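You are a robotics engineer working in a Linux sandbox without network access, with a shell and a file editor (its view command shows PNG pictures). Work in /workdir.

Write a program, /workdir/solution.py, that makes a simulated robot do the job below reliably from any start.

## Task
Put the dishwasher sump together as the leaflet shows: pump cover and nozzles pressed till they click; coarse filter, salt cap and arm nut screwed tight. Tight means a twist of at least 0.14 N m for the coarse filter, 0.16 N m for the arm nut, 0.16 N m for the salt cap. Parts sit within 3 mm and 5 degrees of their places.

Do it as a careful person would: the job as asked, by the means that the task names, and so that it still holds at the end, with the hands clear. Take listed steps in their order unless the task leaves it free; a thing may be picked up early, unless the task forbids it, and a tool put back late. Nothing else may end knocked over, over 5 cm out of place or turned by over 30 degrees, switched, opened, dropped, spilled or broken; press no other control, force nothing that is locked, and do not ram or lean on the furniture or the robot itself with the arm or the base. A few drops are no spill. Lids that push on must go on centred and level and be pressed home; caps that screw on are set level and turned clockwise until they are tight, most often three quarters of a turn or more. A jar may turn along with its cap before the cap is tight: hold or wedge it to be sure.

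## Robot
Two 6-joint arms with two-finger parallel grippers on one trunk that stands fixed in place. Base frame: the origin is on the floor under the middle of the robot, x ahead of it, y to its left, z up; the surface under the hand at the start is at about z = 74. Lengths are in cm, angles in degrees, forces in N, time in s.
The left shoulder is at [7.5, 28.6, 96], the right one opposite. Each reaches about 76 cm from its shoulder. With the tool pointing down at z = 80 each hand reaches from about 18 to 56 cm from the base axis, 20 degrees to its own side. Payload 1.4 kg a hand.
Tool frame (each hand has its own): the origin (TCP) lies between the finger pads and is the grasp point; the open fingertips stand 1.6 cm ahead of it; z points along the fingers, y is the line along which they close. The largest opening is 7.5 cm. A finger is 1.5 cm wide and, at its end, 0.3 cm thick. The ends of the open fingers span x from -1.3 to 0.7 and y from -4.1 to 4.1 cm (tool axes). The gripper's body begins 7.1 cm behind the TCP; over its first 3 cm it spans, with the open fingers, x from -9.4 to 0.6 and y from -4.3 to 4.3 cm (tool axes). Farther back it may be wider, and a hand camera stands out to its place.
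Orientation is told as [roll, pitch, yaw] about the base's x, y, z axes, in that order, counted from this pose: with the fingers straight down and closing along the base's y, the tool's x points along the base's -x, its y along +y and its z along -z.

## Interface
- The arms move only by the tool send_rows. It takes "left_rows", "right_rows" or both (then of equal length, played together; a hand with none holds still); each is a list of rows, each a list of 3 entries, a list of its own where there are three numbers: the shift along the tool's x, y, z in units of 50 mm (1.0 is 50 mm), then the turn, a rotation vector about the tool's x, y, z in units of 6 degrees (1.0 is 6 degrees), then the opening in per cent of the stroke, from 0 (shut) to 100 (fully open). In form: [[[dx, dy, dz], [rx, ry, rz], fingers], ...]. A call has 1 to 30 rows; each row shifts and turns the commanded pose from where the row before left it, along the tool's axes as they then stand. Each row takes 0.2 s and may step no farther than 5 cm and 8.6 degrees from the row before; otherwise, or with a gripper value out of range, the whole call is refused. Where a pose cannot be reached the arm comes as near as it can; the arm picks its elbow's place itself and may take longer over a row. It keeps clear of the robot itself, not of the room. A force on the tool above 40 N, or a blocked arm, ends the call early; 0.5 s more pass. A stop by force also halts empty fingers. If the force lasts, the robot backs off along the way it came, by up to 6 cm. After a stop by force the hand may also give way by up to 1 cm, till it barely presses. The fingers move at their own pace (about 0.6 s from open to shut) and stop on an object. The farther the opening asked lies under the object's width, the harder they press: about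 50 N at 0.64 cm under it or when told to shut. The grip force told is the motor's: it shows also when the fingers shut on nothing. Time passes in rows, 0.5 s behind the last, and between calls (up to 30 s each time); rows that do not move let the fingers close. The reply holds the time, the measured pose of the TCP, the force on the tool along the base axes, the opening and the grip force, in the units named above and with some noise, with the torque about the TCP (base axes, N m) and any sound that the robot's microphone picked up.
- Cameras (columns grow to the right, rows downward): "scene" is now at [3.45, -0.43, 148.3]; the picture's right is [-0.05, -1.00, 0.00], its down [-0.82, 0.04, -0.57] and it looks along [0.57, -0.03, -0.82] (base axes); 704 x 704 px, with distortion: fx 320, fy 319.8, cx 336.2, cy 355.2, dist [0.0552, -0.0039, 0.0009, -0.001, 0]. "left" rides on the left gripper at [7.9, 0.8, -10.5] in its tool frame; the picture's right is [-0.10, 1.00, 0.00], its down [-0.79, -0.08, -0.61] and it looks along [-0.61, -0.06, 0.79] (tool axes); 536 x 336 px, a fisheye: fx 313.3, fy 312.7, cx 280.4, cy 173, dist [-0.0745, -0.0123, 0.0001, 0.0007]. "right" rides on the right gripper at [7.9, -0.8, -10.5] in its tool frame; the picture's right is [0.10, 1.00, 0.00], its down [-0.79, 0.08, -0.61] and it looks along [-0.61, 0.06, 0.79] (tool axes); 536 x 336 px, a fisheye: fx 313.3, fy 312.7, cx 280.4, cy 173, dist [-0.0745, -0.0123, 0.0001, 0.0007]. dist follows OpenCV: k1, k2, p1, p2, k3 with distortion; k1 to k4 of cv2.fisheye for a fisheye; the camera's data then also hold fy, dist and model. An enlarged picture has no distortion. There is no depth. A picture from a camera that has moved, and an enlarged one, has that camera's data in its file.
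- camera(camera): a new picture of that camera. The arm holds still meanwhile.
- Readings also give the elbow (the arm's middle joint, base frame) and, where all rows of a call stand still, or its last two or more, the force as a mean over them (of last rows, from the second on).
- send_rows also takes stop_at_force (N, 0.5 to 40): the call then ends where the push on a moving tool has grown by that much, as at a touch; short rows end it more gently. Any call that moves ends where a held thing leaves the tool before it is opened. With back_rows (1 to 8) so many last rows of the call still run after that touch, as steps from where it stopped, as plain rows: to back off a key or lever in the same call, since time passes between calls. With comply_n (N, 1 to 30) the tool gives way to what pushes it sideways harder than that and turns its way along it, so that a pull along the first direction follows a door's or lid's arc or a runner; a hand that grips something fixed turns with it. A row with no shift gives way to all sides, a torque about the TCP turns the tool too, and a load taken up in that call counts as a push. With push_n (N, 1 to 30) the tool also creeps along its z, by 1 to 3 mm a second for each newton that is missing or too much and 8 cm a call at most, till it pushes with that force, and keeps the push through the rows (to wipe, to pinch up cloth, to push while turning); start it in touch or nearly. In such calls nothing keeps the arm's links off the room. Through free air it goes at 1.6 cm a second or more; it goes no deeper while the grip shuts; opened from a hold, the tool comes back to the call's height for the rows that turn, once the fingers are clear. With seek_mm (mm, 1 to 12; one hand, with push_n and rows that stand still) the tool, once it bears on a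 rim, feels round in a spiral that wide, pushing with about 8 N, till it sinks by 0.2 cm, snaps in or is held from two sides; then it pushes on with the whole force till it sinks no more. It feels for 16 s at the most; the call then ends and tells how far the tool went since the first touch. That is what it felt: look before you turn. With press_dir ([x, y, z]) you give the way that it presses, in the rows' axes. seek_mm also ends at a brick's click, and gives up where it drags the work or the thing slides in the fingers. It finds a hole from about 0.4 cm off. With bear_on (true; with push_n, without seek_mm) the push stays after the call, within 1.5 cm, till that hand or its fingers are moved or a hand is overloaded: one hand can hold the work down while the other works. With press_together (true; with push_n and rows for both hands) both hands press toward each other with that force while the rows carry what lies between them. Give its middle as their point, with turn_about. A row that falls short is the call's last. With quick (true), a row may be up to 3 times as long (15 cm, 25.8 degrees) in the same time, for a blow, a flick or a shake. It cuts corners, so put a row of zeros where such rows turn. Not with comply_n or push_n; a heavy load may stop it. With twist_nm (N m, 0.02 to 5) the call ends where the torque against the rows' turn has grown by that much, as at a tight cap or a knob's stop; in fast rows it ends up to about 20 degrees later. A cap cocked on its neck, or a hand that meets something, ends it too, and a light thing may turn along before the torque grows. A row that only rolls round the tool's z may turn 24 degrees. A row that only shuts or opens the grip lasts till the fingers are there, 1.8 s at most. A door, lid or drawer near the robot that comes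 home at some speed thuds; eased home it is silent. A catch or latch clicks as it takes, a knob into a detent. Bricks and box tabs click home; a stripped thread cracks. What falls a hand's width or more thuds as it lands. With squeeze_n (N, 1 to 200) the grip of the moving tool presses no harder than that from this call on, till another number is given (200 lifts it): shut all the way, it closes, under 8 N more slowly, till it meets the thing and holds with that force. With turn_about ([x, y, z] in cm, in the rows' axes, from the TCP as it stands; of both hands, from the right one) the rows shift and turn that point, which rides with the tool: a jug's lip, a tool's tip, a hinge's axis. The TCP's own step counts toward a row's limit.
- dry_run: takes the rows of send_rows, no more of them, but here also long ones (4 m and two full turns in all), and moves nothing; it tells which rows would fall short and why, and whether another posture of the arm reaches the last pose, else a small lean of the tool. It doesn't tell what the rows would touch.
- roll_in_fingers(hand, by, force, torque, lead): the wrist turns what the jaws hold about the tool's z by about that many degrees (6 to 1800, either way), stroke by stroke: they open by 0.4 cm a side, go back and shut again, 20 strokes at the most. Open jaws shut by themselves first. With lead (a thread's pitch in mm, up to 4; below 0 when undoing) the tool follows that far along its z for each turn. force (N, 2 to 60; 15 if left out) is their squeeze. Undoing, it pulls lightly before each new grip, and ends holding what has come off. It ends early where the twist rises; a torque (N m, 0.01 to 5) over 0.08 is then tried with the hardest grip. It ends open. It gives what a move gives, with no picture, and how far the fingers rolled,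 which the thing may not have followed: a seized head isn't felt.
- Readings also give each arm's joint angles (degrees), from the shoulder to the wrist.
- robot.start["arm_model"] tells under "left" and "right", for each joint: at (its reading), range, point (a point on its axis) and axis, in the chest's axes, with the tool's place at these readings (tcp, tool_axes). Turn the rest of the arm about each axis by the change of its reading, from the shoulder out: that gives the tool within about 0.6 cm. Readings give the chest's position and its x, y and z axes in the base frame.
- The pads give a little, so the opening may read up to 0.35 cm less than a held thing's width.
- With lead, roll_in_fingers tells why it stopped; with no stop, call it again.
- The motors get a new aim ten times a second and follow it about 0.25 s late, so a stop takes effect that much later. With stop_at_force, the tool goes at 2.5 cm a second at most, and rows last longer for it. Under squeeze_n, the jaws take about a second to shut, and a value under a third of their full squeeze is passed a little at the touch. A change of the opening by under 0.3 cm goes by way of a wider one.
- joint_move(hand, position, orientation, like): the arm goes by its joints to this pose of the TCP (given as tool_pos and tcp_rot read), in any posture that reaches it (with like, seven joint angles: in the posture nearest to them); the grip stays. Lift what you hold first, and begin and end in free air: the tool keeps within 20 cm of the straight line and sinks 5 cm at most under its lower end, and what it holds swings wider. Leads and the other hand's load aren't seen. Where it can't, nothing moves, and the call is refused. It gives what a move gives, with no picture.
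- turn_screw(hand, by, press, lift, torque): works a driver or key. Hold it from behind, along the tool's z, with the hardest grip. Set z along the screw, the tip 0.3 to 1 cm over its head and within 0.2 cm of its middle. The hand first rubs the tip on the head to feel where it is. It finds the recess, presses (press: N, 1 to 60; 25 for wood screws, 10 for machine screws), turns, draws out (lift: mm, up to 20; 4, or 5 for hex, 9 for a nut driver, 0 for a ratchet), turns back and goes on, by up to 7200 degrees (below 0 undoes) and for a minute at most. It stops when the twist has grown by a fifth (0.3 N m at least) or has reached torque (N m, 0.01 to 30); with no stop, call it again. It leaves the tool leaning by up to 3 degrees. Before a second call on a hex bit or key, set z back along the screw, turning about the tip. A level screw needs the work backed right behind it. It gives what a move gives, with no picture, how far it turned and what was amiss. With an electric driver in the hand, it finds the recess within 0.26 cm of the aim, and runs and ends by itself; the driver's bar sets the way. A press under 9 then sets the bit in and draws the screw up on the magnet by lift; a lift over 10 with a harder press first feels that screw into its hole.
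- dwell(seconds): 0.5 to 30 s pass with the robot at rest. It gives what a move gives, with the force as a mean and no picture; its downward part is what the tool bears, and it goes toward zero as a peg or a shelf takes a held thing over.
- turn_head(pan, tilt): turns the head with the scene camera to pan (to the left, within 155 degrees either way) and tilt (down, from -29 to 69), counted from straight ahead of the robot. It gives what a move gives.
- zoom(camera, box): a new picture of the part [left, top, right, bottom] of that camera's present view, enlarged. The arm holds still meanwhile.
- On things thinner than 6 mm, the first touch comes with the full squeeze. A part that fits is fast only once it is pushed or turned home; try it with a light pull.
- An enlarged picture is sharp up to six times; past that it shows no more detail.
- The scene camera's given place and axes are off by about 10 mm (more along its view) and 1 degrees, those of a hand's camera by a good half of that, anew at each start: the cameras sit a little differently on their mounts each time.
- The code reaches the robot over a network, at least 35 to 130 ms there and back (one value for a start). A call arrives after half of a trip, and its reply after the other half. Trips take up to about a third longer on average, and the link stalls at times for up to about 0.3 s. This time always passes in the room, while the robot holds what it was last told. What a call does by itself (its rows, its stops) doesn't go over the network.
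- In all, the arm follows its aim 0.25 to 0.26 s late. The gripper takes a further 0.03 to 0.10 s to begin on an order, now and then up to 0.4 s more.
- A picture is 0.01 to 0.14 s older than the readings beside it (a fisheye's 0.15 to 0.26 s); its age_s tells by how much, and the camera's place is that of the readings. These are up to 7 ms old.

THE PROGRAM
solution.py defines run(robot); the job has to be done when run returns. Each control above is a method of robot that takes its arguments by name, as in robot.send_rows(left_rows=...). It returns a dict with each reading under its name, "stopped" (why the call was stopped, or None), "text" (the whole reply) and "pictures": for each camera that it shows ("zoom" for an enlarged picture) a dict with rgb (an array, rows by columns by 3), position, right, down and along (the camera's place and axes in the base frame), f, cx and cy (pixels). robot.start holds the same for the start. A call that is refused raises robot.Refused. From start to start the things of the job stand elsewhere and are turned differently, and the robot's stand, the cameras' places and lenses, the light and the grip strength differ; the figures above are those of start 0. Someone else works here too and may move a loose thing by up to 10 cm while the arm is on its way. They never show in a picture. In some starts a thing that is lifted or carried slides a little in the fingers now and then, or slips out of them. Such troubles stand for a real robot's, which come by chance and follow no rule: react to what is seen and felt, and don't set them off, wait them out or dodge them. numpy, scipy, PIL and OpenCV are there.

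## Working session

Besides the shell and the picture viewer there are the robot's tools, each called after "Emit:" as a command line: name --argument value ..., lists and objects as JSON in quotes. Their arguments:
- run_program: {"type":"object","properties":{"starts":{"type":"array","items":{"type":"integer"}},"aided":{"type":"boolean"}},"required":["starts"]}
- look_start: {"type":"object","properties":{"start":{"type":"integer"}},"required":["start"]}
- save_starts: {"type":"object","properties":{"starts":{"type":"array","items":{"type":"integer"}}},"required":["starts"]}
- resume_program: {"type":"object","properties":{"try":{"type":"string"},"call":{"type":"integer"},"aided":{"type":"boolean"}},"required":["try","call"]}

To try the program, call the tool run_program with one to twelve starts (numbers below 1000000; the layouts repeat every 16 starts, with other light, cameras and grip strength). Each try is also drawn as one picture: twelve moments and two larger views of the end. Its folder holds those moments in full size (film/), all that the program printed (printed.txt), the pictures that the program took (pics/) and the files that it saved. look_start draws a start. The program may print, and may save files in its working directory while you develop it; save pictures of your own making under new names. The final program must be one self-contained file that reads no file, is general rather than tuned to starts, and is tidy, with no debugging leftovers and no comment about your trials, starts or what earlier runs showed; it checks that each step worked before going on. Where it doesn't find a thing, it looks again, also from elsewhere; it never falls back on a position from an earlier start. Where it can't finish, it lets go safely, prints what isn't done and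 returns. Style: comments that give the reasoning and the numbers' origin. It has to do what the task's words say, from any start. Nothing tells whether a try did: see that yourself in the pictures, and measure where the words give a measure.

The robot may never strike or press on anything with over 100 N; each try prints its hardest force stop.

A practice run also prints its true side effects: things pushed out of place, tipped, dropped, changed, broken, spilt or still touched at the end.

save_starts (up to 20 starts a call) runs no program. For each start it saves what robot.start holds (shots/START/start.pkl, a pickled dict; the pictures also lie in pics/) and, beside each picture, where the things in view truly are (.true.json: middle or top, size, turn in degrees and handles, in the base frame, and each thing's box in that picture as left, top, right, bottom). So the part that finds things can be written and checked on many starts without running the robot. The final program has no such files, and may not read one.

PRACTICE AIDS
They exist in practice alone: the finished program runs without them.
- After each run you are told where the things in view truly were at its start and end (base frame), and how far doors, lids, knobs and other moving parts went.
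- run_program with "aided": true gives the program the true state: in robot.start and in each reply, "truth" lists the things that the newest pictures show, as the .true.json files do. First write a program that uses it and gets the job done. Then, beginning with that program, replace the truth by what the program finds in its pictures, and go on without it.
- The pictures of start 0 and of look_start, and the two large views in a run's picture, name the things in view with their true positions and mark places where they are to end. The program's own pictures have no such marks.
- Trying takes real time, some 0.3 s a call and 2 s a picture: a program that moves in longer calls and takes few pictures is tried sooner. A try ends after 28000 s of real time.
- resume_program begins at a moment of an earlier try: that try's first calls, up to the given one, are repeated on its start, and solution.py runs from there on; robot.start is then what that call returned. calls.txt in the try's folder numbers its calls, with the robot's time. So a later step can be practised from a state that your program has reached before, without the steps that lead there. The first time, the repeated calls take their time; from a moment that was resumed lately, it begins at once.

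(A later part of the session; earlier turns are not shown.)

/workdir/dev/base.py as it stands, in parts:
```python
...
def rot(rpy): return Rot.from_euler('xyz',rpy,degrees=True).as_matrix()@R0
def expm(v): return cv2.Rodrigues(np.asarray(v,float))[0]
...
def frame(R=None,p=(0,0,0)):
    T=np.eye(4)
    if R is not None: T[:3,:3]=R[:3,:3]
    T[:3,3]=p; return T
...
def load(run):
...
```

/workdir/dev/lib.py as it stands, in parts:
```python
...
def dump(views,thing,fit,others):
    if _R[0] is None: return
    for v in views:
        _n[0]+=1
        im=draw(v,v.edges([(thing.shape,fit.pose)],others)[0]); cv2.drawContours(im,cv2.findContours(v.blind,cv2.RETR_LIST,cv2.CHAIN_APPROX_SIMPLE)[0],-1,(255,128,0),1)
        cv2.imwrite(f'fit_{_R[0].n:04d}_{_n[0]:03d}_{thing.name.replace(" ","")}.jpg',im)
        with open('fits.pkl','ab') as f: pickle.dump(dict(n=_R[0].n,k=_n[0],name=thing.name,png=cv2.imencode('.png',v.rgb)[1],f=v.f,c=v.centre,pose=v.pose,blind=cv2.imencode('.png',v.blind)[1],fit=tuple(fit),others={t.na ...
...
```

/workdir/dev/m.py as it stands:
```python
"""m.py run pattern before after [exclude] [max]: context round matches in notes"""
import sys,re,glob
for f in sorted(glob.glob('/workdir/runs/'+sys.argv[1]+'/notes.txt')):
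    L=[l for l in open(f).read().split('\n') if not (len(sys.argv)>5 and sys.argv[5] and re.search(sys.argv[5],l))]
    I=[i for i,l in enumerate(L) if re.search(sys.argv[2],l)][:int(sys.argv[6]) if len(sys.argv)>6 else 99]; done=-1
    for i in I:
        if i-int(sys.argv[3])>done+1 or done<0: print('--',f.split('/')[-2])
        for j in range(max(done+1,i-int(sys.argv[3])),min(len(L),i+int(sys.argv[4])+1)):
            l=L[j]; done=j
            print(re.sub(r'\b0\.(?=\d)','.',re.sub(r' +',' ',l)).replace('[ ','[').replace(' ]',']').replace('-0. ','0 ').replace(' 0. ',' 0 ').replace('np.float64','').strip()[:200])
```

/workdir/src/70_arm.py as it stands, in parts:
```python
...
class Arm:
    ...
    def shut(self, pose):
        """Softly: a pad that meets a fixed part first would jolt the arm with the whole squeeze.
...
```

View /workdir/runs/018_start43/pics/508_zoom.png

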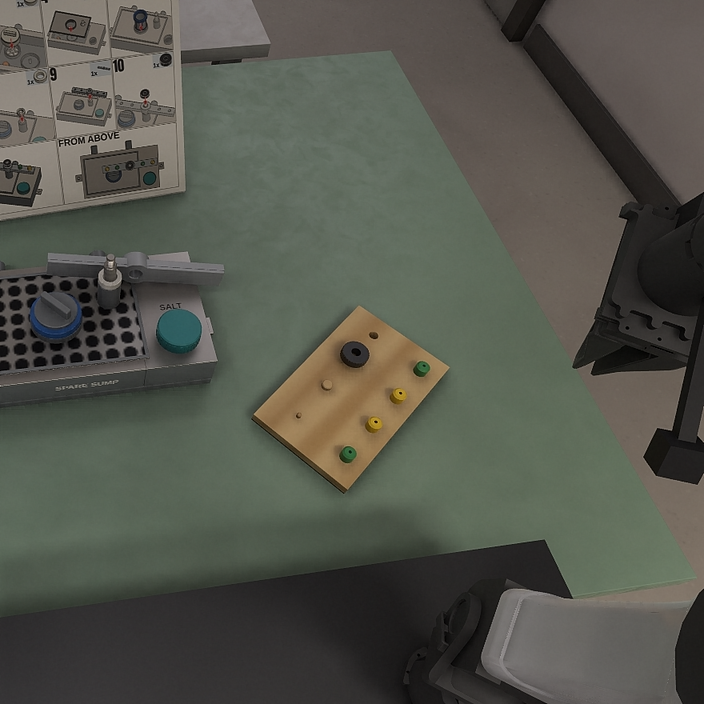

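Emit:
run_program --starts '[21,23,26,19,27,29,42,24,33,46]' --aided true

```text
start 21: the program ran to its end; ended at 1744 s after 965 calls; force stops 0; side effects: none; picture: runs/021_start21/film.png
truly, at the start (base frame, cm): pump impeller middle [42.2, -33.9, 76.3], turned -57.0 degrees; valve ball middle [50.5, -46.6, 76.0], turned 33.0 degrees; flat sieve middle [39.5, 25.2, 76.0], turned -58.0 degrees; fine filter middle [56.8, 11.6, 77.0], turned -102.0 degrees; thrust ring middle [45.2, -38.4, 75.7], turned -57.0 degrees; nozzle arm middle [59.9, -36.6, 75.0], turned -92.0 degrees; pump cover middle [74.9, 29.5, 75.5], turned -105.0 degrees; coarse filter middle [70.5, 15.8, 77.6], turned -114.0 degrees; arm nut middle [48.0, -42.8, 76.0], turned -57.0 degrees; yellow nozzle middle [42.0, -45.5, 75.6], turned -57.0 degrees; green nozzle middle [36.6, -37.1, 75.6], turned -57.0 degrees; green nozzle middle [44.8, -49.7, 75.6], turned -57.0 degrees; yellow nozzle middle [39.3, -41.3, 75.6], turned -57.0 degrees; salt cap middle [67.5, -49.0, 74.9], turned -124.0 degrees; sieve rest middle [38.8, 26.2, 74.7], turned -58.0 degrees; peg board middle [44.0, -41.3, 74.9], turned -57.0 degrees
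truly, at the end (base frame, cm): pump impeller middle [51.2, 1.8, 76.2], turned -20.0 degrees; valve ball middle [45.4, 2.5, 76.5], turned 86.0 degrees; flat sieve middle [48.9, -4.0, 79.8], turned -90.0 degrees; fine filter middle [48.5, -4.6, 78.4], turned -121.0 degrees; thrust ring middle [50.8, -10.8, 83.4], turned -18.0 degrees; nozzle arm middle [50.8, -10.8, 84.8], turned -89.0 degrees; coarse filter middle [48.5, -4.5, 79.7], turned 79.0 degrees; arm nut middle [50.8, -10.8, 86.7], turned 13.0 degrees; yellow nozzle middle [50.7, -2.3, 85.4], turned 3.0 degrees; green nozzle middle [50.9, -15.6, 85.4], turned -27.0 degrees; green nozzle middle [50.7, -6.0, 85.4], turned -7.0 degrees; yellow nozzle middle [50.9, -19.3, 85.4], turned -27.0 degrees; salt cap middle [45.0, -17.8, 80.2], turned 115.0 degrees; marker ball middle [42.0, 55.0, 76.5], turned -90.0 degrees; brass thumb nut middle [44.5, 49.5, 75.7], turned -90.0 degrees; peg board middle [44.0, -41.2, 74.9], turned -57.0 degrees
Setback: the nozzle arm is not where it was.
The sump is put together.

start 23: the program ran to its end; ended at 1934 s after 990 calls; force stops 0; side effects: none; picture: runs/021_start23/film.png
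truly, at the start (base frame, cm): pump impeller middle [44.4, -32.5, 76.3], turned -101.0 degrees; valve ball middle [41.5, -47.5, 76.0], turned -11.0 degrees; flat sieve middle [41.9, 24.2, 76.0], turned -98.0 degrees; fine filter middle [64.7, 9.9, 77.0], turned -61.0 degrees; thrust ring middle [43.4, -37.8, 75.7], turned -101.0 degrees; nozzle arm middle [62.3, -32.5, 75.0], turned -98.0 degrees; pump cover middle [59.8, 31.8, 75.5], turned -108.0 degrees; coarse filter middle [56.4, 23.1, 77.6], turned -126.0 degrees; arm nut middle [42.4, -42.9, 76.0], turned -101.0 degrees; yellow nozzle middle [36.2, -40.8, 75.6], turned -101.0 degrees; green nozzle middle [38.1, -31.0, 75.6], turned -101.0 degrees; green nozzle middle [35.2, -45.7, 75.6], turned -101.0 degrees; yellow nozzle middle [37.1, -35.9, 75.6], turned -101.0 degrees; salt cap middle [65.0, -50.3, 74.9], turned -100.0 degrees; peg board middle [40.6, -39.1, 74.9], turned -101.0 degrees; sieve rest middle [42.0, 25.5, 74.7], turned -98.0 degrees
truly, at the end (base frame, cm): pump impeller middle [51.2, 1.8, 76.2], turned -63.0 degrees; valve ball middle [45.4, 2.5, 76.5], turned 30.0 degrees; flat sieve middle [49.0, -4.0, 79.8], turned -90.0 degrees; fine filter middle [48.5, -4.5, 78.4], turned -119.0 degrees; thrust ring middle [50.8, -10.8, 83.4], turned -80.0 degrees; nozzle arm middle [50.8, -10.8, 84.8], turned -90.0 degrees; coarse filter middle [48.5, -4.5, 79.7], turned 79.0 degrees; arm nut middle [50.8, -10.8, 86.7], turned -33.0 degrees; yellow nozzle middle [50.7, -19.3, 85.4], turned -68.0 degrees; green nozzle middle [50.8, -6.0, 85.4], turned -74.0 degrees; green nozzle middle [50.8, -15.6, 85.4], turned -64.0 degrees; yellow nozzle middle [50.9, -2.3, 85.4], turned -65.0 degrees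; salt cap middle [45.0, -17.8, 80.2], turned 149.0 degrees; peg board middle [40.5, -39.1, 74.9], turned -101.0 degrees; marker ball middle [42.0, 55.0, 76.5], turned -90.0 degrees; brass thumb nut middle [44.5, 49.5, 75.7], turned -90.0 degrees
Setback: the fine filter has slid too far in the fingers.
The sump is put together.

start 26: the simulator could not run this start; take another

start 19: the program did not end by itself; ended at 644 s after 374 calls; force stops 0; side effects: none; picture: runs/021_start19/film.png
truly, at the start (base frame, cm): pump impeller middle [38.3, -30.4, 76.3], turned -84.0 degrees; valve ball middle [39.8, -45.5, 76.0], turned 6.0 degrees; flat sieve middle [38.2, 20.3, 76.0], turned -104.0 degrees; fine filter middle [60.7, 15.3, 77.0], turned -93.0 degrees; thrust ring middle [38.8, -35.8, 75.7], turned -84.0 degrees; nozzle arm middle [64.8, -34.7, 75.0], turned -86.0 degrees; pump cover middle [73.0, 21.4, 75.5], turned -105.0 degrees; coarse filter middle [56.6, 23.4, 77.6], turned -72.0 degrees; arm nut middle [39.3, -40.9, 76.0], turned -84.0 degrees; yellow nozzle middle [32.8, -40.7, 75.6], turned -84.0 degrees; green nozzle middle [31.8, -30.7, 75.6], turned -84.0 degrees; green nozzle middle [33.3, -45.7, 75.6], turned -84.0 degrees; yellow nozzle middle [32.3, -35.7, 75.6], turned -84.0 degrees; salt cap middle [66.6, -51.8, 74.9], turned -72.0 degrees; sieve rest middle [38.5, 21.5, 74.7], turned -104.0 degrees; peg board middle [36.5, -37.8, 74.9], turned -84.0 degrees
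truly, at the end (base frame, cm): pump impeller middle [51.2, 1.8, 76.2], turned -25.0 degrees; valve ball middle [45.4, 2.5, 76.5], turned 43.0 degrees; flat sieve middle [49.0, -4.0, 79.8], turned -90.0 degrees; fine filter middle [48.6, -4.5, 78.4], turned -94.0 degrees; thrust ring middle [38.8, -35.8, 75.7], turned -84.0 degrees; nozzle arm middle [64.8, -34.7, 75.0], turned -86.0 degrees; coarse filter middle [48.5, -4.5, 79.7], turned 80.0 degrees; arm nut middle [39.3, -40.9, 76.0], turned -84.0 degrees; yellow nozzle middle [32.8, -40.7, 75.6], turned -84.0 degrees; green nozzle middle [31.8, -30.7, 75.6], turned -84.0 degrees; green nozzle middle [33.3, -45.7, 75.6], turned -84.0 degrees; yellow nozzle middle [32.3, -35.7, 75.6], turned -84.0 degrees; salt cap middle [50.0, -33.7, 74.9], turned -82.0 degrees; peg board middle [36.5, -37.8, 74.9], turned -84.0 degrees; marker ball middle [42.0, 55.0, 76.5], turned -90.0 degrees; brass thumb nut middle [44.5, 49.5, 75.7], turned -90.0 degrees
Setback: the fine filter is not where it was.

start 27: the simulator could not run this start; take another

start 29: the simulator could not run this start; take another

start 42: the simulator could not run this start; take another

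start 24: the program ran to its end; ended at 1863 s after 983 calls; force stops 0; side effects: none; picture: runs/021_start24/film.png
truly, at the start (base frame, cm): pump impeller middle [43.5, -35.0, 76.3], turned -122.0 degrees; valve ball middle [35.4, -47.9, 76.0], turned -32.0 degrees; flat sieve middle [44.6, 19.8, 76.0], turned -88.0 degrees; fine filter middle [66.8, 13.3, 77.0], turned -110.0 degrees; thrust ring middle [40.6, -39.6, 75.7], turned -122.0 degrees; nozzle arm middle [60.9, -25.6, 75.0], turned -91.0 degrees; pump cover middle [73.4, 22.7, 75.5], turned -81.0 degrees; coarse filter middle [57.3, 14.9, 77.6], turned -124.0 degrees; arm nut middle [37.8, -44.0, 76.0], turned -122.0 degrees; yellow nozzle middle [32.8, -39.7, 75.6], turned -122.0 degrees; green nozzle middle [38.2, -31.3, 75.6], turned -122.0 degrees; green nozzle middle [30.1, -44.0, 75.6], turned -122.0 degrees; yellow nozzle middle [35.5, -35.5, 75.6], turned -122.0 degrees; salt cap middle [69.7, -44.6, 74.9], turned -62.0 degrees; peg board middle [37.5, -39.8, 74.9], turned -122.0 degrees; sieve rest middle [44.6, 21.1, 74.7], turned -88.0 degrees
truly, at the end (base frame, cm): pump impeller middle [51.2, 1.8, 76.2], turned -73.0 degrees; valve ball middle [45.4, 2.5, 76.5], turned 2.0 degrees; flat sieve middle [49.0, -4.1, 79.8], turned -90.0 degrees; fine filter middle [48.5, -4.5, 78.4], turned -129.0 degrees; thrust ring middle [50.8, -10.8, 83.4], turned -95.0 degrees; nozzle arm middle [50.8, -10.8, 84.8], turned -90.0 degrees; coarse filter middle [48.5, -4.5, 79.7], turned 80.0 degrees; arm nut middle [50.8, -10.8, 86.7], turned -54.0 degrees; yellow nozzle middle [50.8, -2.3, 85.4], turned -137.0 degrees; green nozzle middle [50.8, -6.0, 85.4], turned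 -90.0 degrees; green nozzle middle [50.9, -15.6, 85.5], turned -70.0 degrees; yellow nozzle middle [50.9, -19.3, 85.4], turned -102.0 degrees; salt cap middle [45.0, -17.8, 80.2], turned 156.0 degrees; peg board middle [37.5, -39.7, 74.9], turned -122.0 degrees; marker ball middle [42.0, 55.0, 76.5], turned -90.0 degrees; brass thumb nut middle [44.5, 49.5, 75.7], turned -90.0 degrees
The sump is put together.

start 33: the simulator could not run this start; take another

start 46: the program did not end by itself; ended at 863 s after 523 calls; force stops 0; side effects: none; picture: runs/021_start46/film.png
truly, at the start (base frame, cm): pump impeller middle [38.9, -31.5, 76.3], turned -53.0 degrees; valve ball middle [48.1, -43.6, 76.0], turned 37.0 degrees; flat sieve middle [37.2, 18.1, 76.0], turned -92.0 degrees; fine filter middle [49.4, 15.9, 77.0], turned -104.0 degrees; thrust ring middle [42.1, -35.8, 75.7], turned -53.0 degrees; nozzle arm middle [56.6, -35.8, 75.0], turned -91.0 degrees; pump cover middle [58.4, 30.1, 75.5], turned -104.0 degrees; coarse filter middle [65.0, 21.2, 77.6], turned -101.0 degrees; arm nut middle [45.3, -40.0, 76.0], turned -53.0 degrees; yellow nozzle middle [39.6, -43.2, 75.6], turned -53.0 degrees; green nozzle middle [33.5, -35.2, 75.6], turned -53.0 degrees; green nozzle middle [42.6, -47.2, 75.6], turned -53.0 degrees; yellow nozzle middle [36.5, -39.2, 75.6], turned -53.0 degrees; salt cap middle [58.6, -56.0, 74.9], turned -73.0 degrees; sieve rest middle [37.2, 19.4, 74.7], turned -92.0 degrees; peg board middle [41.2, -38.8, 74.9], turned -53.0 degrees
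truly, at the end (base frame, cm): pump impeller middle [51.2, 1.8, 76.2], turned -25.0 degrees; valve ball middle [45.4, 2.5, 76.5], turned 76.0 degrees; flat sieve middle [49.0, -4.1, 79.8], turned -90.0 degrees; fine filter middle [48.6, -4.5, 78.4], turned -123.0 degrees; thrust ring middle [50.8, -10.8, 83.4], turned -12.0 degrees; nozzle arm middle [50.8, -10.8, 84.8], turned -90.0 degrees; pump cover middle [51.2, 1.8, 77.3], turned -90.0 degrees; coarse filter middle [48.5, -4.5, 79.7], turned 81.0 degrees; arm nut middle [50.8, -10.8, 87.5], turned -46.0 degrees; yellow nozzle middle [39.6, -43.1, 75.6], turned -53.0 degrees; green nozzle middle [33.5, -35.2, 75.6], turned -53.0 degrees; green nozzle middle [42.6, -47.1, 75.6], turned -53.0 degrees; yellow nozzle middle [36.5, -39.2, 75.6], turned -53.0 degrees; salt cap middle [45.0, -17.8, 80.2], turned 177.0 degrees; sump leaflet middle [77.7, -20.0, 87.3], turned -76.0 degrees; marker ball middle [42.0, 55.0, 76.5], turned -90.0 degrees
```

```bash
cd /workdir; ls -d runs/021*; for r in runs/021*; do echo $r; tail -n 2 $r/printed.txt; tail -n 2 $r/notes.txt | cut -c1-150; done; dmesg 2>/dev/null | tail -5; df -h /workdir /tmp; cat /sys/fs/cgroup/memory.events /sys/fs/cgroup/memory.max /sys/fs/cgroup/memory.peak 2>/dev/null; du -sh runs; free -m
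```

```text
runs/021_start19
runs/021_start21
runs/021_start23
runs/021_start24
runs/021_start26
runs/021_start27
runs/021_start29
runs/021_start33
runs/021_start42
runs/021_start46
runs/021_start19
Setback: the fine filter is not where it was.
options [(np.float64(2.3), 'salt cap')]
PICK salt cap right 2.315 15.0 [ 48.76 -34.08  73.93]
runs/021_start21
Setback: the nozzle arm is not where it was.
The sump is put together.
STRAIGHT -0.925
CK 964 end t=2410 cpu=259 sim=0
runs/021_start23
Setback: the fine filter has slid too far in the fingers.
The sump is put together.
STRAIGHT 0.538
CK 989 end t=2544 cpu=271 sim=0
runs/021_start24
The sump is put together.
STRAIGHT -0.333
CK 982 end t=2503 cpu=271 sim=0
runs/021_start26
  shut 1.41 1.5 0 [-0.08  0.04 -0.09  0.15  0.04  0.07]
  load green nozzle 1 0.923 123 [-0.04  0.06  0.08  1.85  0.02 -1.89] 1.37
runs/021_start27
options [(np.float64(4.1), 'green nozzle 1')]
PICK green nozzle 1 right 4.057 18.0 [ 39.53 -44.87  74.6 ]
runs/021_start29
Setback: the fine filter has slid too far in the fingers.
   sink 2.20 [-0.1   0.11  2.03 -0.42  0.67  0.43]
   sink 1.55 [-0.05  0.05  1.55 -0.32  0.36  0.33]
runs/021_start33
  placed nozzle arm 0.859 524 [ 0.14  0.06  0.05 -0.37  0.37  0.43]
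   sink 1.20 [0.07 0.05 1.17 0.12 0.03 0.22]
runs/021_start42
  stroke 98.637 0.27 [ 0.4 -1.9  0. ] 2.83 [([50.8, -10.8, 86.7], [85.9, 87.4], 0, -3.0)]
  shut 2.9 2.95 1 [-0.03 -0.06 -0.08 -0.22  0.33  0.06]
runs/021_start46
   bear -4 [-0.02  0.08  0.93  0.47 -0.05 -0.39] [-1.17 -1.23 -3.37]
SCREW 22.0 80.0
Filesystem      Size  Used Avail Use% Mounted on
/dev/vda        252G  9.9G   72G  13% /
/dev/vda        252G  9.9G   72G  13% /
8.4G	runs
               total        used        free      shared  buff/cache   available
Mem:            3987         431        2803          13        1020        3555
Swap:              0           0           0
```

```bash
cd /workdir && sed -i "s#open('/workdir/runs/021_start24/ck_8.pkl','rb')#open(min(glob.glob('/workdir/runs/021_start24/ck_*.pkl'),key=lambda f:int(f.split('_')[-1][:-4])),'rb')#" tmp/mem.py && python tmp/mem.py; cat > dev/shut.py <<'E'
from base import *
P=lambda r,h: frame(rot(r[h+'_tcp_rot']),r[h+'_tool_pos'])
rows=[]
for run in sorted(glob.glob('/workdir/runs/'+sys.argv[1])):
    try: L=load(run)
    except Exception as e: print(run,e); continue
    aim={h:P(L[0][3],h) for h in('left','right')}; H=[]
    for n,name,k,r in L[1:]:
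        if name=='joint_move': h=k['hand']; aim[h]=frame(rot(k['orientation']),k['position'])
        if name!='send_rows': continue
        h='left' if 'left_rows' in k else 'right'
        for d,w,g in k[h+'_rows']: aim[h]=aim[h]@frame(expm(np.radians(w)*6),np.array(d)*5)
        H.append((aim[h][:3,3].copy(),np.array(r[h+'_tool_pos']),k,n))
        if r['stopped']: aim[h]=P(r,h)
        if len(H)>4 and H[-2][2].get('squeeze_n')==22 and k.get('squeeze_n')==200:
            a,b,c=H[-4:-1]; base=np.array([6,30 if h=='left' else -30]); o=(a[1][:2]-base); R=np.linalg.norm(o); o/=R
            M=np.array([[o[0],o[1],0],[-o[1],o[0],0],[0,0,1]])
            rows.append((run[-7:],c[3],h[0],R,M@(a[0]-a[1]),M@(b[0]-a[0]),M@(b[1]-a[1]),M@(c[1]-b[1])))
A=np.array([np.r_[r[3],r[4],r[5],r[6],r[7]] for r in rows]); print(len(A),'R lag daim dread1 dread2'); 
for lo,hi in((0,40),(40,50),(50,58),(58,90)):
    m=(A[:,0]>lo)&(A[:,0]<hi); print(m.sum(),A[m].mean(0),'\n  ',A[m].std(0), (A[m,7:10]+A[m,10:]).mean(0),(A[m,7:10]+A[m,10:]).std(0))
for r in sorted(rows,key=lambda r:-abs(r[6][2]+r[7][2]))[:12]: print(*r[:3],round(r[3]),*r[4:])
pickle.dump(A,open('/workdir/tmp/shut.pkl','wb'))
E
cd dev && python shut.py '021_*'
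```

```text
(80, 80)
(110, 111)
(255, 321)
(308, 373)
(408, 432)
(424, 489)
126 R lag daim dread1 dread2
54 [34.89 -0.09 -0.01 -0.2   0.03 -0.    0.07 -0.   -0.01 -0.01  0.01 -0.01 -0.01] 
   [3.29 0.13 0.1  0.14 0.05 0.04 0.04 0.02 0.04 0.03 0.06 0.05 0.03] [ 0.01 -0.02 -0.02] [0.06 0.06 0.04]
25 [43.67 -0.14  0.01 -0.33  0.04 -0.    0.1  -0.    0.01  0.   -0.    0.   -0.03] 
   [2.35 0.11 0.14 0.16 0.03 0.05 0.05 0.04 0.04 0.03 0.05 0.06 0.05] [-0.    0.01 -0.03] [0.05 0.06 0.06]
23 [53.57 -0.11 -0.02 -0.43  0.03 -0.    0.14  0.    0.    0.02  0.04 -0.03 -0.  ] 
   [2.1  0.15 0.14 0.2  0.04 0.05 0.05 0.04 0.06 0.04 0.07 0.07 0.04] [ 0.04 -0.03  0.02] [0.08 0.09 0.06]
24 [63.22 -0.09  0.01 -0.36  0.02 -0.    0.12 -0.01 -0.02 -0.02 -0.01  0.02 -0.06] 
   [3.21 0.15 0.16 0.26 0.05 0.06 0.07 0.05 0.06 0.06 0.12 0.06 0.18] [-0.02 -0.01 -0.08] [0.14 0.08 0.18]
start26 178 l 61 [ 0.11 -0.05  0.46] [-0.01  0.03 -0.07] [0. 0. 0.] [0.26 0.02 0.47]
start23 175 l 62 [ 0.07  0.27 -0.39] [-0.04 -0.08  0.18] [-0.03 -0.05 -0.03] [-0.27 -0.13 -0.39]
start29 176 l 61 [-0.17  0.1  -0.22] [ 0.05 -0.04  0.08] [-0.01 -0.03  0.  ] [-0.27  0.02 -0.41]
start27 218 l 63 [-0.26  0.16 -0.6 ] [ 0.06 -0.04  0.15] [-0.07  0.02 -0.13] [ 0.   -0.04 -0.11]
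start33 339 r 67 [ 0.15 -0.11 -0.2 ] [-0.09  0.04  0.04] [0.07 0.02 0.08] [-0.13 -0.05 -0.3 ]
start21 388 r 64 [ 0.01 -0.21 -0.32] [-0.03  0.05  0.1 ] [-0.01  0.01  0.01] [-0.06  0.07 -0.21]
start26 336 r 68 [-0.09  0.26 -0.41] [ 0.02 -0.07  0.09] [-0.02 -0.15 -0.09] [-0.03  0.14 -0.11]
start29 244 l 48 [-0.02  0.15 -0.17] [ 0.02 -0.06  0.01] [ 0.   -0.01  0.  ] [-0.04 -0.03 -0.2 ]
start19 97 l 67 [-0.09  0.12 -0.36] [ 0.02 -0.04  0.14] [-0.   -0.06  0.07] [ 0.12 -0.    0.12]
start19 204 l 60 [ 0.25  0.03 -0.3 ] [-0.12 -0.02  0.06] [-0.01 -0.13 -0.11] [-0.02  0.12 -0.07]
start26 219 l 60 [-0.16 -0.05 -0.31] [0.07 0.04 0.09] [ 0.03 -0.03 -0.11] [ 0.08  0.03 -0.07]
start21 208 l 54 [-0.12 -0.17  0.02] [0.03 0.07 0.04] [ 0.07 -0.02  0.14] [ 0.06 -0.02  0.03]
```

```bash
cd /workdir && python - <<'E'
import glob,re,numpy as np
Z=[]
for f in sorted(glob.glob('runs/021*/notes.txt')):
    part=''
    for l in open(f):
        if l.startswith(('PICK','SCREW','STRAI')): part=(l[:18] if l[0]=='P' else l[:5]+part[5:])
        if l.startswith('  shut'):
            v=[float(x) for x in re.findall(r'-?\d+\.?\d*',l)]; Z.append(v)
            if abs(v[5])>0.22 or not -0.25<v[0]-v[1]<0.05: print(f[9:16],part,v[:6])
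Z=np.array(Z); print(len(Z),Z.mean(0).round(2),Z.std(0).round(2))
E
grep -c BLOCKED runs/021*/notes.txt; grep -h MISHAP runs/021*/notes.txt; grep -h SEATED runs/021*/notes.txt | python -c "
import sys,re,numpy as np
for l in sys.stdin:
    v=[float(x) for x in re.findall(r'-?\d+\.\d*',l)]
    if max(np.hypot(v[0],v[1]),abs(v[2]))>.2 or np.linalg.norm(v[3:6])>3: print(re.sub(' +',' ',l.strip()))
"
```

```text
start21 SCREWcoarse filter [3.91, 4.0, 0.0, 0.17, -0.08, 0.28]
start21 SCREWarm nut right [2.88, 2.95, 0.0, -0.01, -0.04, -0.25]
start21 STRAIgreen nozzle  [2.48, 2.55, 0.0, -0.02, -0.04, -0.31]
start23 PICK fine filter l [5.6, 5.67, 0.0, -0.32, -0.14, -0.53]
start23 SCREWarm nut right [2.87, 2.95, 2.0, 0.13, -0.01, -0.28]
start23 SCREWarm nut right [2.87, 2.95, 1.0, -0.02, 0.27, -0.31]
start23 SCREWarm nut right [2.9, 2.95, 2.0, 0.03, 0.02, -0.24]
start23 STRAIyellow nozzle [2.48, 2.55, 1.0, -0.03, -0.08, -0.28]
start23 STRAIyellow nozzle [2.48, 2.55, 0.0, -0.06, -0.02, -0.24]
start24 SCREWcoarse filter [3.91, 4.0, 0.0, -0.01, 0.1, 0.33]
start24 SCREWcoarse filter [4.67, 0.75, 1.0, 0.03, -0.01, -0.34]
start24 SCREWcoarse filter [0.69, 0.75, 1.0, 0.03, 0.0, 0.41]
start24 SCREWarm nut right [2.92, 2.95, 1.0, -0.07, 0.01, -0.27]
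start24 SCREWarm nut right [2.85, 2.95, 2.0, 0.04, 0.09, -0.24]
start26 SCREWarm nut right [2.89, 2.95, 0.0, -0.01, 0.12, 0.29]
start26 SCREWarm nut right [2.89, 2.95, 0.0, -0.02, 0.18, 0.3]
start27 SCREWarm nut right [2.83, 2.95, 1.0, 0.08, -0.07, 0.23]
start27 SCREWarm nut right [2.91, 2.95, 2.0, 0.02, 0.1, 0.33]
start27 SCREWarm nut right [2.91, 2.95, 2.0, 0.07, -0.01, 0.3]
start29 PICK fine filter l [5.62, 5.67, 1.0, -0.24, 0.1, -0.4]
start29 SCREWcoarse filter [3.94, 4.0, 0.0, -0.08, 0.08, -0.24]
start29 SCREWcoarse filter [0.74, 0.75, 1.0, -0.12, -0.02, -0.24]
start29 SCREWarm nut right [2.86, 2.95, 1.0, -0.06, 0.08, -0.24]
start29 SCREWarm nut right [2.91, 2.95, 1.0, -0.08, -0.01, -0.25]
start29 SCREWarm nut right [2.89, 2.95, 0.0, -0.08, 0.11, 0.25]
start33 SCREWarm nut right [2.89, 2.95, 1.0, -0.07, -0.05, -0.24]
start42 SCREWarm nut right [2.85, 2.95, 1.0, 0.02, 0.04, 0.23]
start42 SCREWarm nut right [2.9, 2.95, 1.0, -0.01, 0.04, 0.24]
start42 SCREWarm nut right [2.85, 2.95, 1.0, 0.01, 0.07, 0.35]
449 [ 3.21  3.29  0.64  0.   -0.   -0.02 -0.02  0.    0.05] [1.26 1.27 0.71 0.07 0.08 0.12 0.18 0.22 0.16]
runs/021_start19/notes.txt:0
runs/021_start21/notes.txt:0
runs/021_start23/notes.txt:2
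runs/021_start24/notes.txt:2
runs/021_start26/notes.txt:0
runs/021_start27/notes.txt:0
runs/021_start29/notes.txt:1
runs/021_start33/notes.txt:1
runs/021_start42/notes.txt:1
runs/021_start46/notes.txt:1
MISHAP the fine filter is not where it was 192
MISHAP the nozzle arm is not where it was 527
MISHAP the fine filter has slid too far in the fingers 179
MISHAP the fine filter has slid too far in the fingers 180
SEATED arm nut [-0.02 -0.21 -0.06] [0.21 0.06 0. ] [([50.8, -10.8, 86.7], [85.9, 87.4], 0, -33.0)]
SEATED yellow nozzle 2 [-0.18 -0.09 0.15] [-0.9 0.48 -0. ] [([50.3, -2.3, 85.4], [84.4, 86.4], 1, -134.0)]
SEATED arm nut [ 0.01 -0.22 -0.05] [ 0.24 0.32 -0. ] [([50.8, -10.8, 86.7], [85.9, 87.4], 0, 5.0)]
```

```bash
cd /workdir && python - <<'E'
import glob,re,numpy as np
for f in sorted(glob.glob('runs/021*/notes.txt')):
    for l in open(f):
        if l.startswith('PICK'): part=l[:30]
        if 'BLOCKED' in l: print(f[9:16],part,l.strip())
E
python dev/m.py '021_start2[34]' 'BLOCKED' 9 0 'sight|placed' 2
```

```text
start23 PICK yellow nozzle 1 right 4.0 BLOCKED 0.7 [0. 0. 0.]
start23 PICK yellow nozzle 2 right 5.3 BLOCKED 0.7 [0. 0. 0.]
start24 PICK yellow nozzle 2 right 6.5 BLOCKED 0.7 [0. 0. 0.]
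start24 PICK yellow nozzle 2 right 6.5 BLOCKED 0.7 [0. 0. 0.]
start29 PICK salt cap right 4.443 36.0 BLOCKED 1.3 [0. 0. 0.]
start33 PICK nozzle arm right 1.989 27 BLOCKED 2.1 [0. 0. 0.]
start42 PICK pump impeller right 2.567 BLOCKED 1.7 [0. 0. 0.]
start46 PICK nozzle arm right 0.938 21 BLOCKED 2.1 [0. 0. 0.]
-- 021_start23
sink .95 [.11 -.03 1.13 .12 -.32 .08]
sink .80 [-.12 -.05 .69 .08 -.17 .07]
sink .20 [.12 -.01 .34 .12 -.5 -.04]
bear 3 [.01 .08 .23 .18 -.2 -.2] [-.9 -.4 3.9]
bear 6 [.03 -.04 .13 .1 .29 -.2] [-3.5 -.68 5.69]
bear 9 [.02 -.05 .02 .03 .06 -.04] [2.19 .53 10.35]
bear 12 [.05 -.03 -.08 -.06 -.06 .02] [.82 -.41 13.73]
bear 15 [.2 -.08 -.18 -.12 -.28 -.11] [-1.47 -.9 16.71]
bear 18 [.42 0 -.24 -.22 -.3 -.15] [-2.57 -1.16 19.99]
BLOCKED .7 [0. 0 0.]
-- 021_start23
sink 1.20 [.07 .03 .97 -.06 .16 .32]
sink .95 [.06 .02 .94 -.06 .15 .32]
sink .20 [.05 .06 .45 -.01 .03 .33]
bear 3 [-.14 -.01 .2 -.22 .24 -.01] [2.9 1.8 2.]
bear 6 [-.13 -.08 .06 -.31 .41 -.2] [.28 .16 5.91]
bear 9 [0 -.09 -.04 -.23 .22 -.11] [-.17 -.4 9.37]
bear 12 [.1 .05 -.15 -.24 .21 .09] [-2.26 -1.28 12.84]
bear 15 [.24 .16 -.25 -.06 -.15 .09] [-1.13 -.69 16.99]
bear 18 [.18 .05 -.96 -.3 .25 -.1] [-1.3 -.76 20.24]
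BLOCKED .7 [0. 0 0.]
-- 021_start24
sink .95 [.02 .11 .98 .02 .08 .03]
sink .80 [-.01 0 .74 -.04 .16 -.07]
sink .20 [.02 -.01 .24 .09 -.12 -.08]
bear 3 [.08 0 .13 .1 -.34 -.03] [-.3 .3 3.2]
bear 6 [.02 -.01 .02 -.05 -.08 .08] [.12 -.08 6.85]
bear 9 [.06 -.01 -.07 -.14 .09 -.02] [1.1 .75 10.37]
bear 12 [.14 .02 -.2 -.15 .09 .08] [-.7 -.77 13.62]
bear 15 [.2 .13 -.45 -.19 -.05 .13] [-.63 -.24 16.17]
bear 18 [.49 .17 -.7 -.27 -.32 .04] [-2.71 -2.06 20.59]
BLOCKED .7 [0. 0 0.]
-- 021_start24
sink 1.20 [.17 -.04 1.33 .29 .19 -.27]
sink .95 [.01 .05 .86 .24 .05 -.13]
sink .20 [.04 .08 .48 .35 0 -.1]
bear 3 [-.1 -.02 .24 -.09 .21 -.04] [-.3 -.5 1.8]
bear 6 [-.14 -.03 .13 -.22 .25 .12] [1.26 1. 5.41]
bear 9 [-.12 -.04 .02 -.27 .34 .12] [-4.09 -2.58 8.21]
bear 12 [-.03 -.03 -.09 -.23 .25 .01] [-3.05 -1.65 12.28]
bear 15 [.14 -.01 -.22 -.22 .03 -.04] [.39 .97 16.82]
bear 18 [.28 .18 -.51 -.26 -.1 .11] [-.23 .04 20.13]
BLOCKED .7 [0. 0 0.]
```

```bash
cd /workdir && cat > dev/noz.py <<'E'
from base import *
for run in sorted(glob.glob('/workdir/runs/'+sys.argv[1])):
    try: L=load(run)
    except Exception as e: continue
    out=[]
    for n,name,k,r in L[1:]:
        if name!='send_rows' or 'right_rows' not in k or not 1<r['right_gripper_width']<1.6: continue
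        T=r.get('truth',[]); bar=[t for t in T if t['name']=='nozzle arm' and t['centre'][2]>83]
        p=np.array(r['right_tool_pos'])
        N=sorted([t for t in T if t['name']==sys.argv[2]+' nozzle' and 84<t['centre'][2]<85.9 and np.linalg.norm((t['centre']-p)[:2])<4.5],key=lambda t:np.linalg.norm(t['centre']-p))
        if bar and N: print(run[-7:],n,'F %.0f'%r['right_ft_force'][2],N[0]['centre'],N[0]['tilt'],'bar',bar[0]['tilt'],bar[0]['yaw'],r.get('heard','')[:20])
E
cd dev && python noz.py '021_start2[134]' yellow
```

```text
start21 913 F 2 [50.9, -19.4, 85.8] 3 bar 3 -90.0 
start21 914 F 2 [50.9, -19.4, 85.5] 3 bar 3 -90.0 
start21 915 F 5 [50.8, -19.4, 85.3] 4 bar 4 -90.0 
start21 916 F 7 [50.8, -19.3, 84.9] 4 bar 4 -90.0 snap
start21 917 F 1 [50.9, -19.3, 85.0] 4 bar 3 -90.0 
start21 951 F 1 [50.8, -2.2, 85.8] 4 bar 2 -90.0 
start21 952 F 2 [50.8, -2.2, 85.5] 4 bar 4 -90.0 
start21 953 F 5 [50.8, -2.3, 85.3] 4 bar 4 -90.0 
start21 954 F 9 [50.8, -2.3, 84.8] 4 bar 4 -90.0 snap
start21 955 F 1 [50.8, -2.3, 85.0] 4 bar 3 -90.0 
start23 851 F 1 [51.2, -19.4, 85.7] 4 bar 3 -93.0 
start23 852 F 4 [51.2, -19.4, 85.6] 4 bar 4 -93.0 
start23 853 F 6 [51.2, -19.4, 85.5] 4 bar 4 -93.0 
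start23 854 F 10 [51.2, -19.4, 85.4] 4 bar 5 -93.0 
start23 855 F 13 [51.3, -19.4, 85.4] 4 bar 5 -92.0 
start23 856 F 16 [51.5, -19.4, 85.3] 4 bar 5 -91.0 
start23 857 F 20 [51.8, -19.4, 85.3] 4 bar 6 -89.0 
start23 869 F -0 [50.1, -19.3, 85.7] 3 bar 3 -95.0 
start23 870 F 4 [50.2, -19.3, 85.4] 3 bar 4 -94.0 
start23 871 F 7 [50.3, -19.3, 85.1] 3 bar 4 -93.0 
start23 872 F 12 [50.3, -19.3, 84.8] 3 bar 5 -93.0 snap
start23 873 F 2 [50.4, -19.3, 84.9] 4 bar 4 -92.0 
start23 944 F 2 [50.8, -2.2, 85.6] 4 bar 3 -82.0 
start23 945 F 6 [50.9, -2.2, 85.5] 4 bar 4 -82.0 
start23 946 F 10 [51.0, -2.1, 85.5] 3 bar 4 -83.0 
start23 947 F 12 [51.1, -2.0, 85.5] 3 bar 4 -83.0 
start23 948 F 15 [51.3, -1.9, 85.4] 3 bar 4 -84.0 
start23 949 F 20 [51.3, -1.9, 84.8] 3 bar 4 -82.0 
start23 960 F 1 [49.2, -2.4, 85.8] 3 bar 3 -79.0 
start23 961 F 2 [48.9, -2.4, 85.5] 4 bar 3 -77.0 
start23 962 F 6 [48.9, -2.5, 85.4] 4 bar 4 -77.0 
start23 963 F 8 [49.0, -2.5, 84.9] 4 bar 4 -77.0 snap
start23 964 F 1 [49.0, -2.5, 85.0] 4 bar 3 -78.0 
start24 882 F 1 [50.7, -19.4, 85.8] 4 bar 3 -91.0 
start24 883 F 2 [50.7, -19.4, 85.5] 4 bar 3 -91.0 
start24 884 F 6 [50.6, -19.4, 85.3] 4 bar 4 -91.0 
start24 885 F 9 [50.6, -19.3, 84.8] 4 bar 4 -91.0 snap
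start24 886 F 2 [50.7, -19.3, 85.0] 4 bar 3 -91.0 
start24 921 F 2 [51.0, -2.2, 85.7] 3 bar 3 -87.0 
start24 922 F 3 [51.0, -2.2, 85.6] 3 bar 4 -87.0 
start24 923 F 7 [51.0, -2.2, 85.6] 3 bar 4 -87.0 
start24 924 F 11 [51.1, -2.1, 85.5] 3 bar 4 -87.0 
start24 925 F 13 [51.2, -2.1, 85.5] 3 bar 4 -88.0 
start24 926 F 16 [51.3, -2.0, 85.3] 3 bar 5 -88.0 
start24 927 F 21 [51.7, -1.9, 85.2] 3 bar 6 -90.0 
start24 935 F 1 [50.9, -2.3, 85.8] 3 bar 2 -87.0 
start24 936 F 2 [50.8, -2.3, 85.6] 3 bar 3 -86.0 
start24 937 F 6 [50.8, -2.3, 85.6] 4 bar 4 -86.0 
start24 938 F 8 [50.8, -2.3, 85.5] 4 bar 4 -86.0 
start24 939 F 13 [50.9, -2.2, 85.5] 4 bar 4 -87.0 
start24 940 F 16 [51.1, -2.2, 85.5] 4 bar 4 -87.0 
start24 941 F 20 [51.4, -2.1, 85.3] 4 bar 6 -89.0 
start24 954 F 2 [50.4, -2.3, 85.6] 3 bar 3 -87.0 
start24 955 F 6 [50.4, -2.3, 85.3] 3 bar 4 -87.0 
start24 956 F 8 [50.4, -2.3, 84.9] 4 bar 4 -87.0 snap
start24 957 F 1 [50.4, -2.3, 85.0] 4 bar 3 -87.0 
```

```bash
cd /workdir && python - <<'E'
import glob,re,numpy as np,collections
C=collections.Counter()
for f in sorted(glob.glob('runs/018*/notes.txt')+glob.glob('runs/02[01]*/notes.txt')):
    snap=False
    for l in open(f):
        if l.startswith('PICK'): part=l[5:15]
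        if 'snap' in l or 'click' in l: snap=True
        elif snap and ('bear' in l or 'sink' in l): C[part,l.split()[0]+l.split()[1]]+=1; snap=False
        if 'BLOCKED' in l: C[part,'BLOCKED']+=1
for k in sorted(C): print(k,C[k])
E
```

```text
('coarse fil', 'BLOCKED') 28
('flat sieve', 'BLOCKED') 1
('green nozz', 'BLOCKED') 10
('green nozz', 'bear12') 7
('green nozz', 'bear15') 2
('green nozz', 'bear9') 21
('nozzle arm', 'BLOCKED') 2
('pump cover', 'BLOCKED') 1
('pump cover', 'bear15') 1
('pump cover', 'bear3') 23
('pump cover', 'bear6') 2
('pump impel', 'BLOCKED') 2
('salt cap r', 'BLOCKED') 2
('thrust rin', 'BLOCKED') 2
('yellow noz', 'BLOCKED') 24
('yellow noz', 'bear12') 8
('yellow noz', 'bear9') 21
```

```bash
cd /workdir && cat > dev/noz.py <<'E'
from base import *
for run in sorted(glob.glob('/workdir/runs/'+sys.argv[1])):
    try: L=load(run)
    except Exception as e: continue
    out=[]; last=0
    for n,name,k,r in L[1:]:
        if name!='send_rows' or 'right_rows' not in k or not 1<r['right_gripper_width']<1.6: continue
        T=r.get('truth',[]); bar=[t for t in T if t['name']=='nozzle arm' and t['centre'][2]>83]
        p=np.array(r['right_tool_pos'])
        N=sorted([t for t in T if t['name']==sys.argv[2]+' nozzle' and 84<t['centre'][2]<87.2 and np.linalg.norm((t['centre']-p)[:2])<4.5],key=lambda t:np.linalg.norm(t['centre']-p))
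        if bar and N:
            c=N[0]['centre']; y=np.radians(bar[0]['yaw']); hx=50.8+(c[1]+10.8)/np.tan(y)
            if n>last+3: print('\n',run[-2:],n,'y',c[1],end=': '); cnt=0
            last=n; cnt+=1
            if cnt<7 or r.get('heard'): print('%.1f/%.1f/%d/%d'%(c[2]-85,c[0]-hx,bar[0]['yaw']+90,bar[0]['tilt']),r.get('heard','')[:20],end=' ')
E
cd dev && python noz.py '02[01]_start2[12345]' yellow
```

```text
 22 890 y -19.1: 1.9/-0.1/0/0  
 22 894 y -19.4: 1.4/-0.1/0/0  1.3/-0.1/0/0  1.0/-0.8/6/1  0.7/-0.9/4/3  0.5/-1.0/5/4  0.5/-0.9/6/4  
 22 911 y -19.3: 1.6/0.1/7/0  1.3/-0.0/7/0  0.9/0.3/7/2  0.5/-0.0/7/3  0.3/-0.1/8/4  -0.2/0.0/8/4 snap 
 22 962 y -2.4: 2.1/-0.1/-1/0  
 22 966 y -2.3: 1.5/-0.1/-1/0  1.5/-0.1/-1/0  1.2/-0.1/-1/0  0.7/-0.3/-2/3  0.5/0.0/0/3  0.3/0.0/0/4  -0.2/0.0/0/4 snap 
 25 852 y -19.1: 1.9/0.0/-1/0  
 25 856 y -19.2: 1.4/0.0/-1/0  1.3/0.1/-1/0  0.9/0.9/-7/2  0.6/0.9/-8/4  0.5/0.9/-8/4  0.5/1.0/-8/4  
 25 873 y -19.3: 1.5/0.1/-7/0  1.4/0.0/-7/0  0.9/-0.5/-3/1  0.6/-0.5/-4/3  0.5/-0.5/-4/4  0.5/-0.5/-4/4  
 25 890 y -19.1: 1.8/0.1/-3/0  1.5/0.1/-3/0  1.2/0.0/-3/0  0.8/-0.0/-2/2  0.5/-0.0/-2/3  0.2/-0.0/-2/4  -0.2/-0.0/-2/4 snap 
 25 929 y -2.4: 1.5/-0.2/-2/0  1.3/-0.1/-2/0  1.2/-0.1/-2/0  0.9/-0.3/-4/2  0.6/-0.3/-3/4  0.5/-0.2/-3/4  -0.2/0.0/-4/5 snap 
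 21 907 y -19.2: 2.1/0.0/0/0  
 21 911 y -19.2: 1.8/0.1/0/0  1.4/0.0/0/0  0.8/0.1/0/3  0.5/0.1/0/3  0.3/0.0/0/4  -0.1/0.0/0/4 snap 
 21 945 y -2.2: 2.0/-0.3/0/0  
 21 949 y -2.2: 1.6/-0.2/0/0  1.4/-0.1/0/0  0.8/0.0/0/2  0.5/0.0/0/4  0.3/0.0/0/4  -0.2/0.0/0/4 snap 
 23 848 y -19.4: 1.7/-0.0/2/0  1.5/0.1/2/0  1.0/0.8/-4/1  0.7/0.9/-3/3  0.6/0.9/-3/4  0.5/0.9/-3/4  
 23 866 y -19.5: 1.5/0.1/-2/0  1.3/0.0/-2/0  1.1/0.3/-2/0  0.7/0.0/-5/3  0.4/-0.0/-4/4  0.1/-0.1/-3/4  -0.2/-0.1/-3/5 snap 
 23 937 y -2.3: 2.0/-0.1/-1/0  
 23 941 y -2.2: 1.3/0.0/-1/0  1.3/0.0/-1/0  0.9/1.3/7/2  0.6/1.2/8/3  0.5/1.3/8/4  0.5/1.3/7/4  
 23 958 y -2.7: 1.6/0.2/11/0  1.7/0.1/11/0  0.8/0.0/11/3  0.5/0.0/13/3  0.4/0.0/13/4  -0.1/0.1/13/4 snap 
 24 876 y -19.2: 2.1/-0.0/-2/0  
 24 880 y -19.3: 1.7/0.1/-2/0  1.4/0.1/-2/0  0.8/0.1/-1/3  0.5/0.1/-1/3  0.3/-0.0/-1/4  -0.2/-0.1/-1/4 snap 
 24 918 y -2.2: 1.6/0.0/-1/0  1.4/0.0/-1/0  1.1/0.7/4/0  0.7/0.7/3/3  0.6/0.7/3/4  0.6/0.7/3/4  
 24 933 y -2.5: 1.6/0.3/0/0  1.1/0.5/3/0  0.8/0.5/3/2  0.6/0.6/4/3  0.6/0.6/4/4  0.5/0.6/4/4  
 24 950 y -2.5: 1.5/0.2/2/0  1.4/0.2/2/0  1.3/0.1/2/0  0.9/0.2/2/1  0.6/0.0/3/3  0.3/0.0/3/4  -0.1/0.0/3/4 snap 
```

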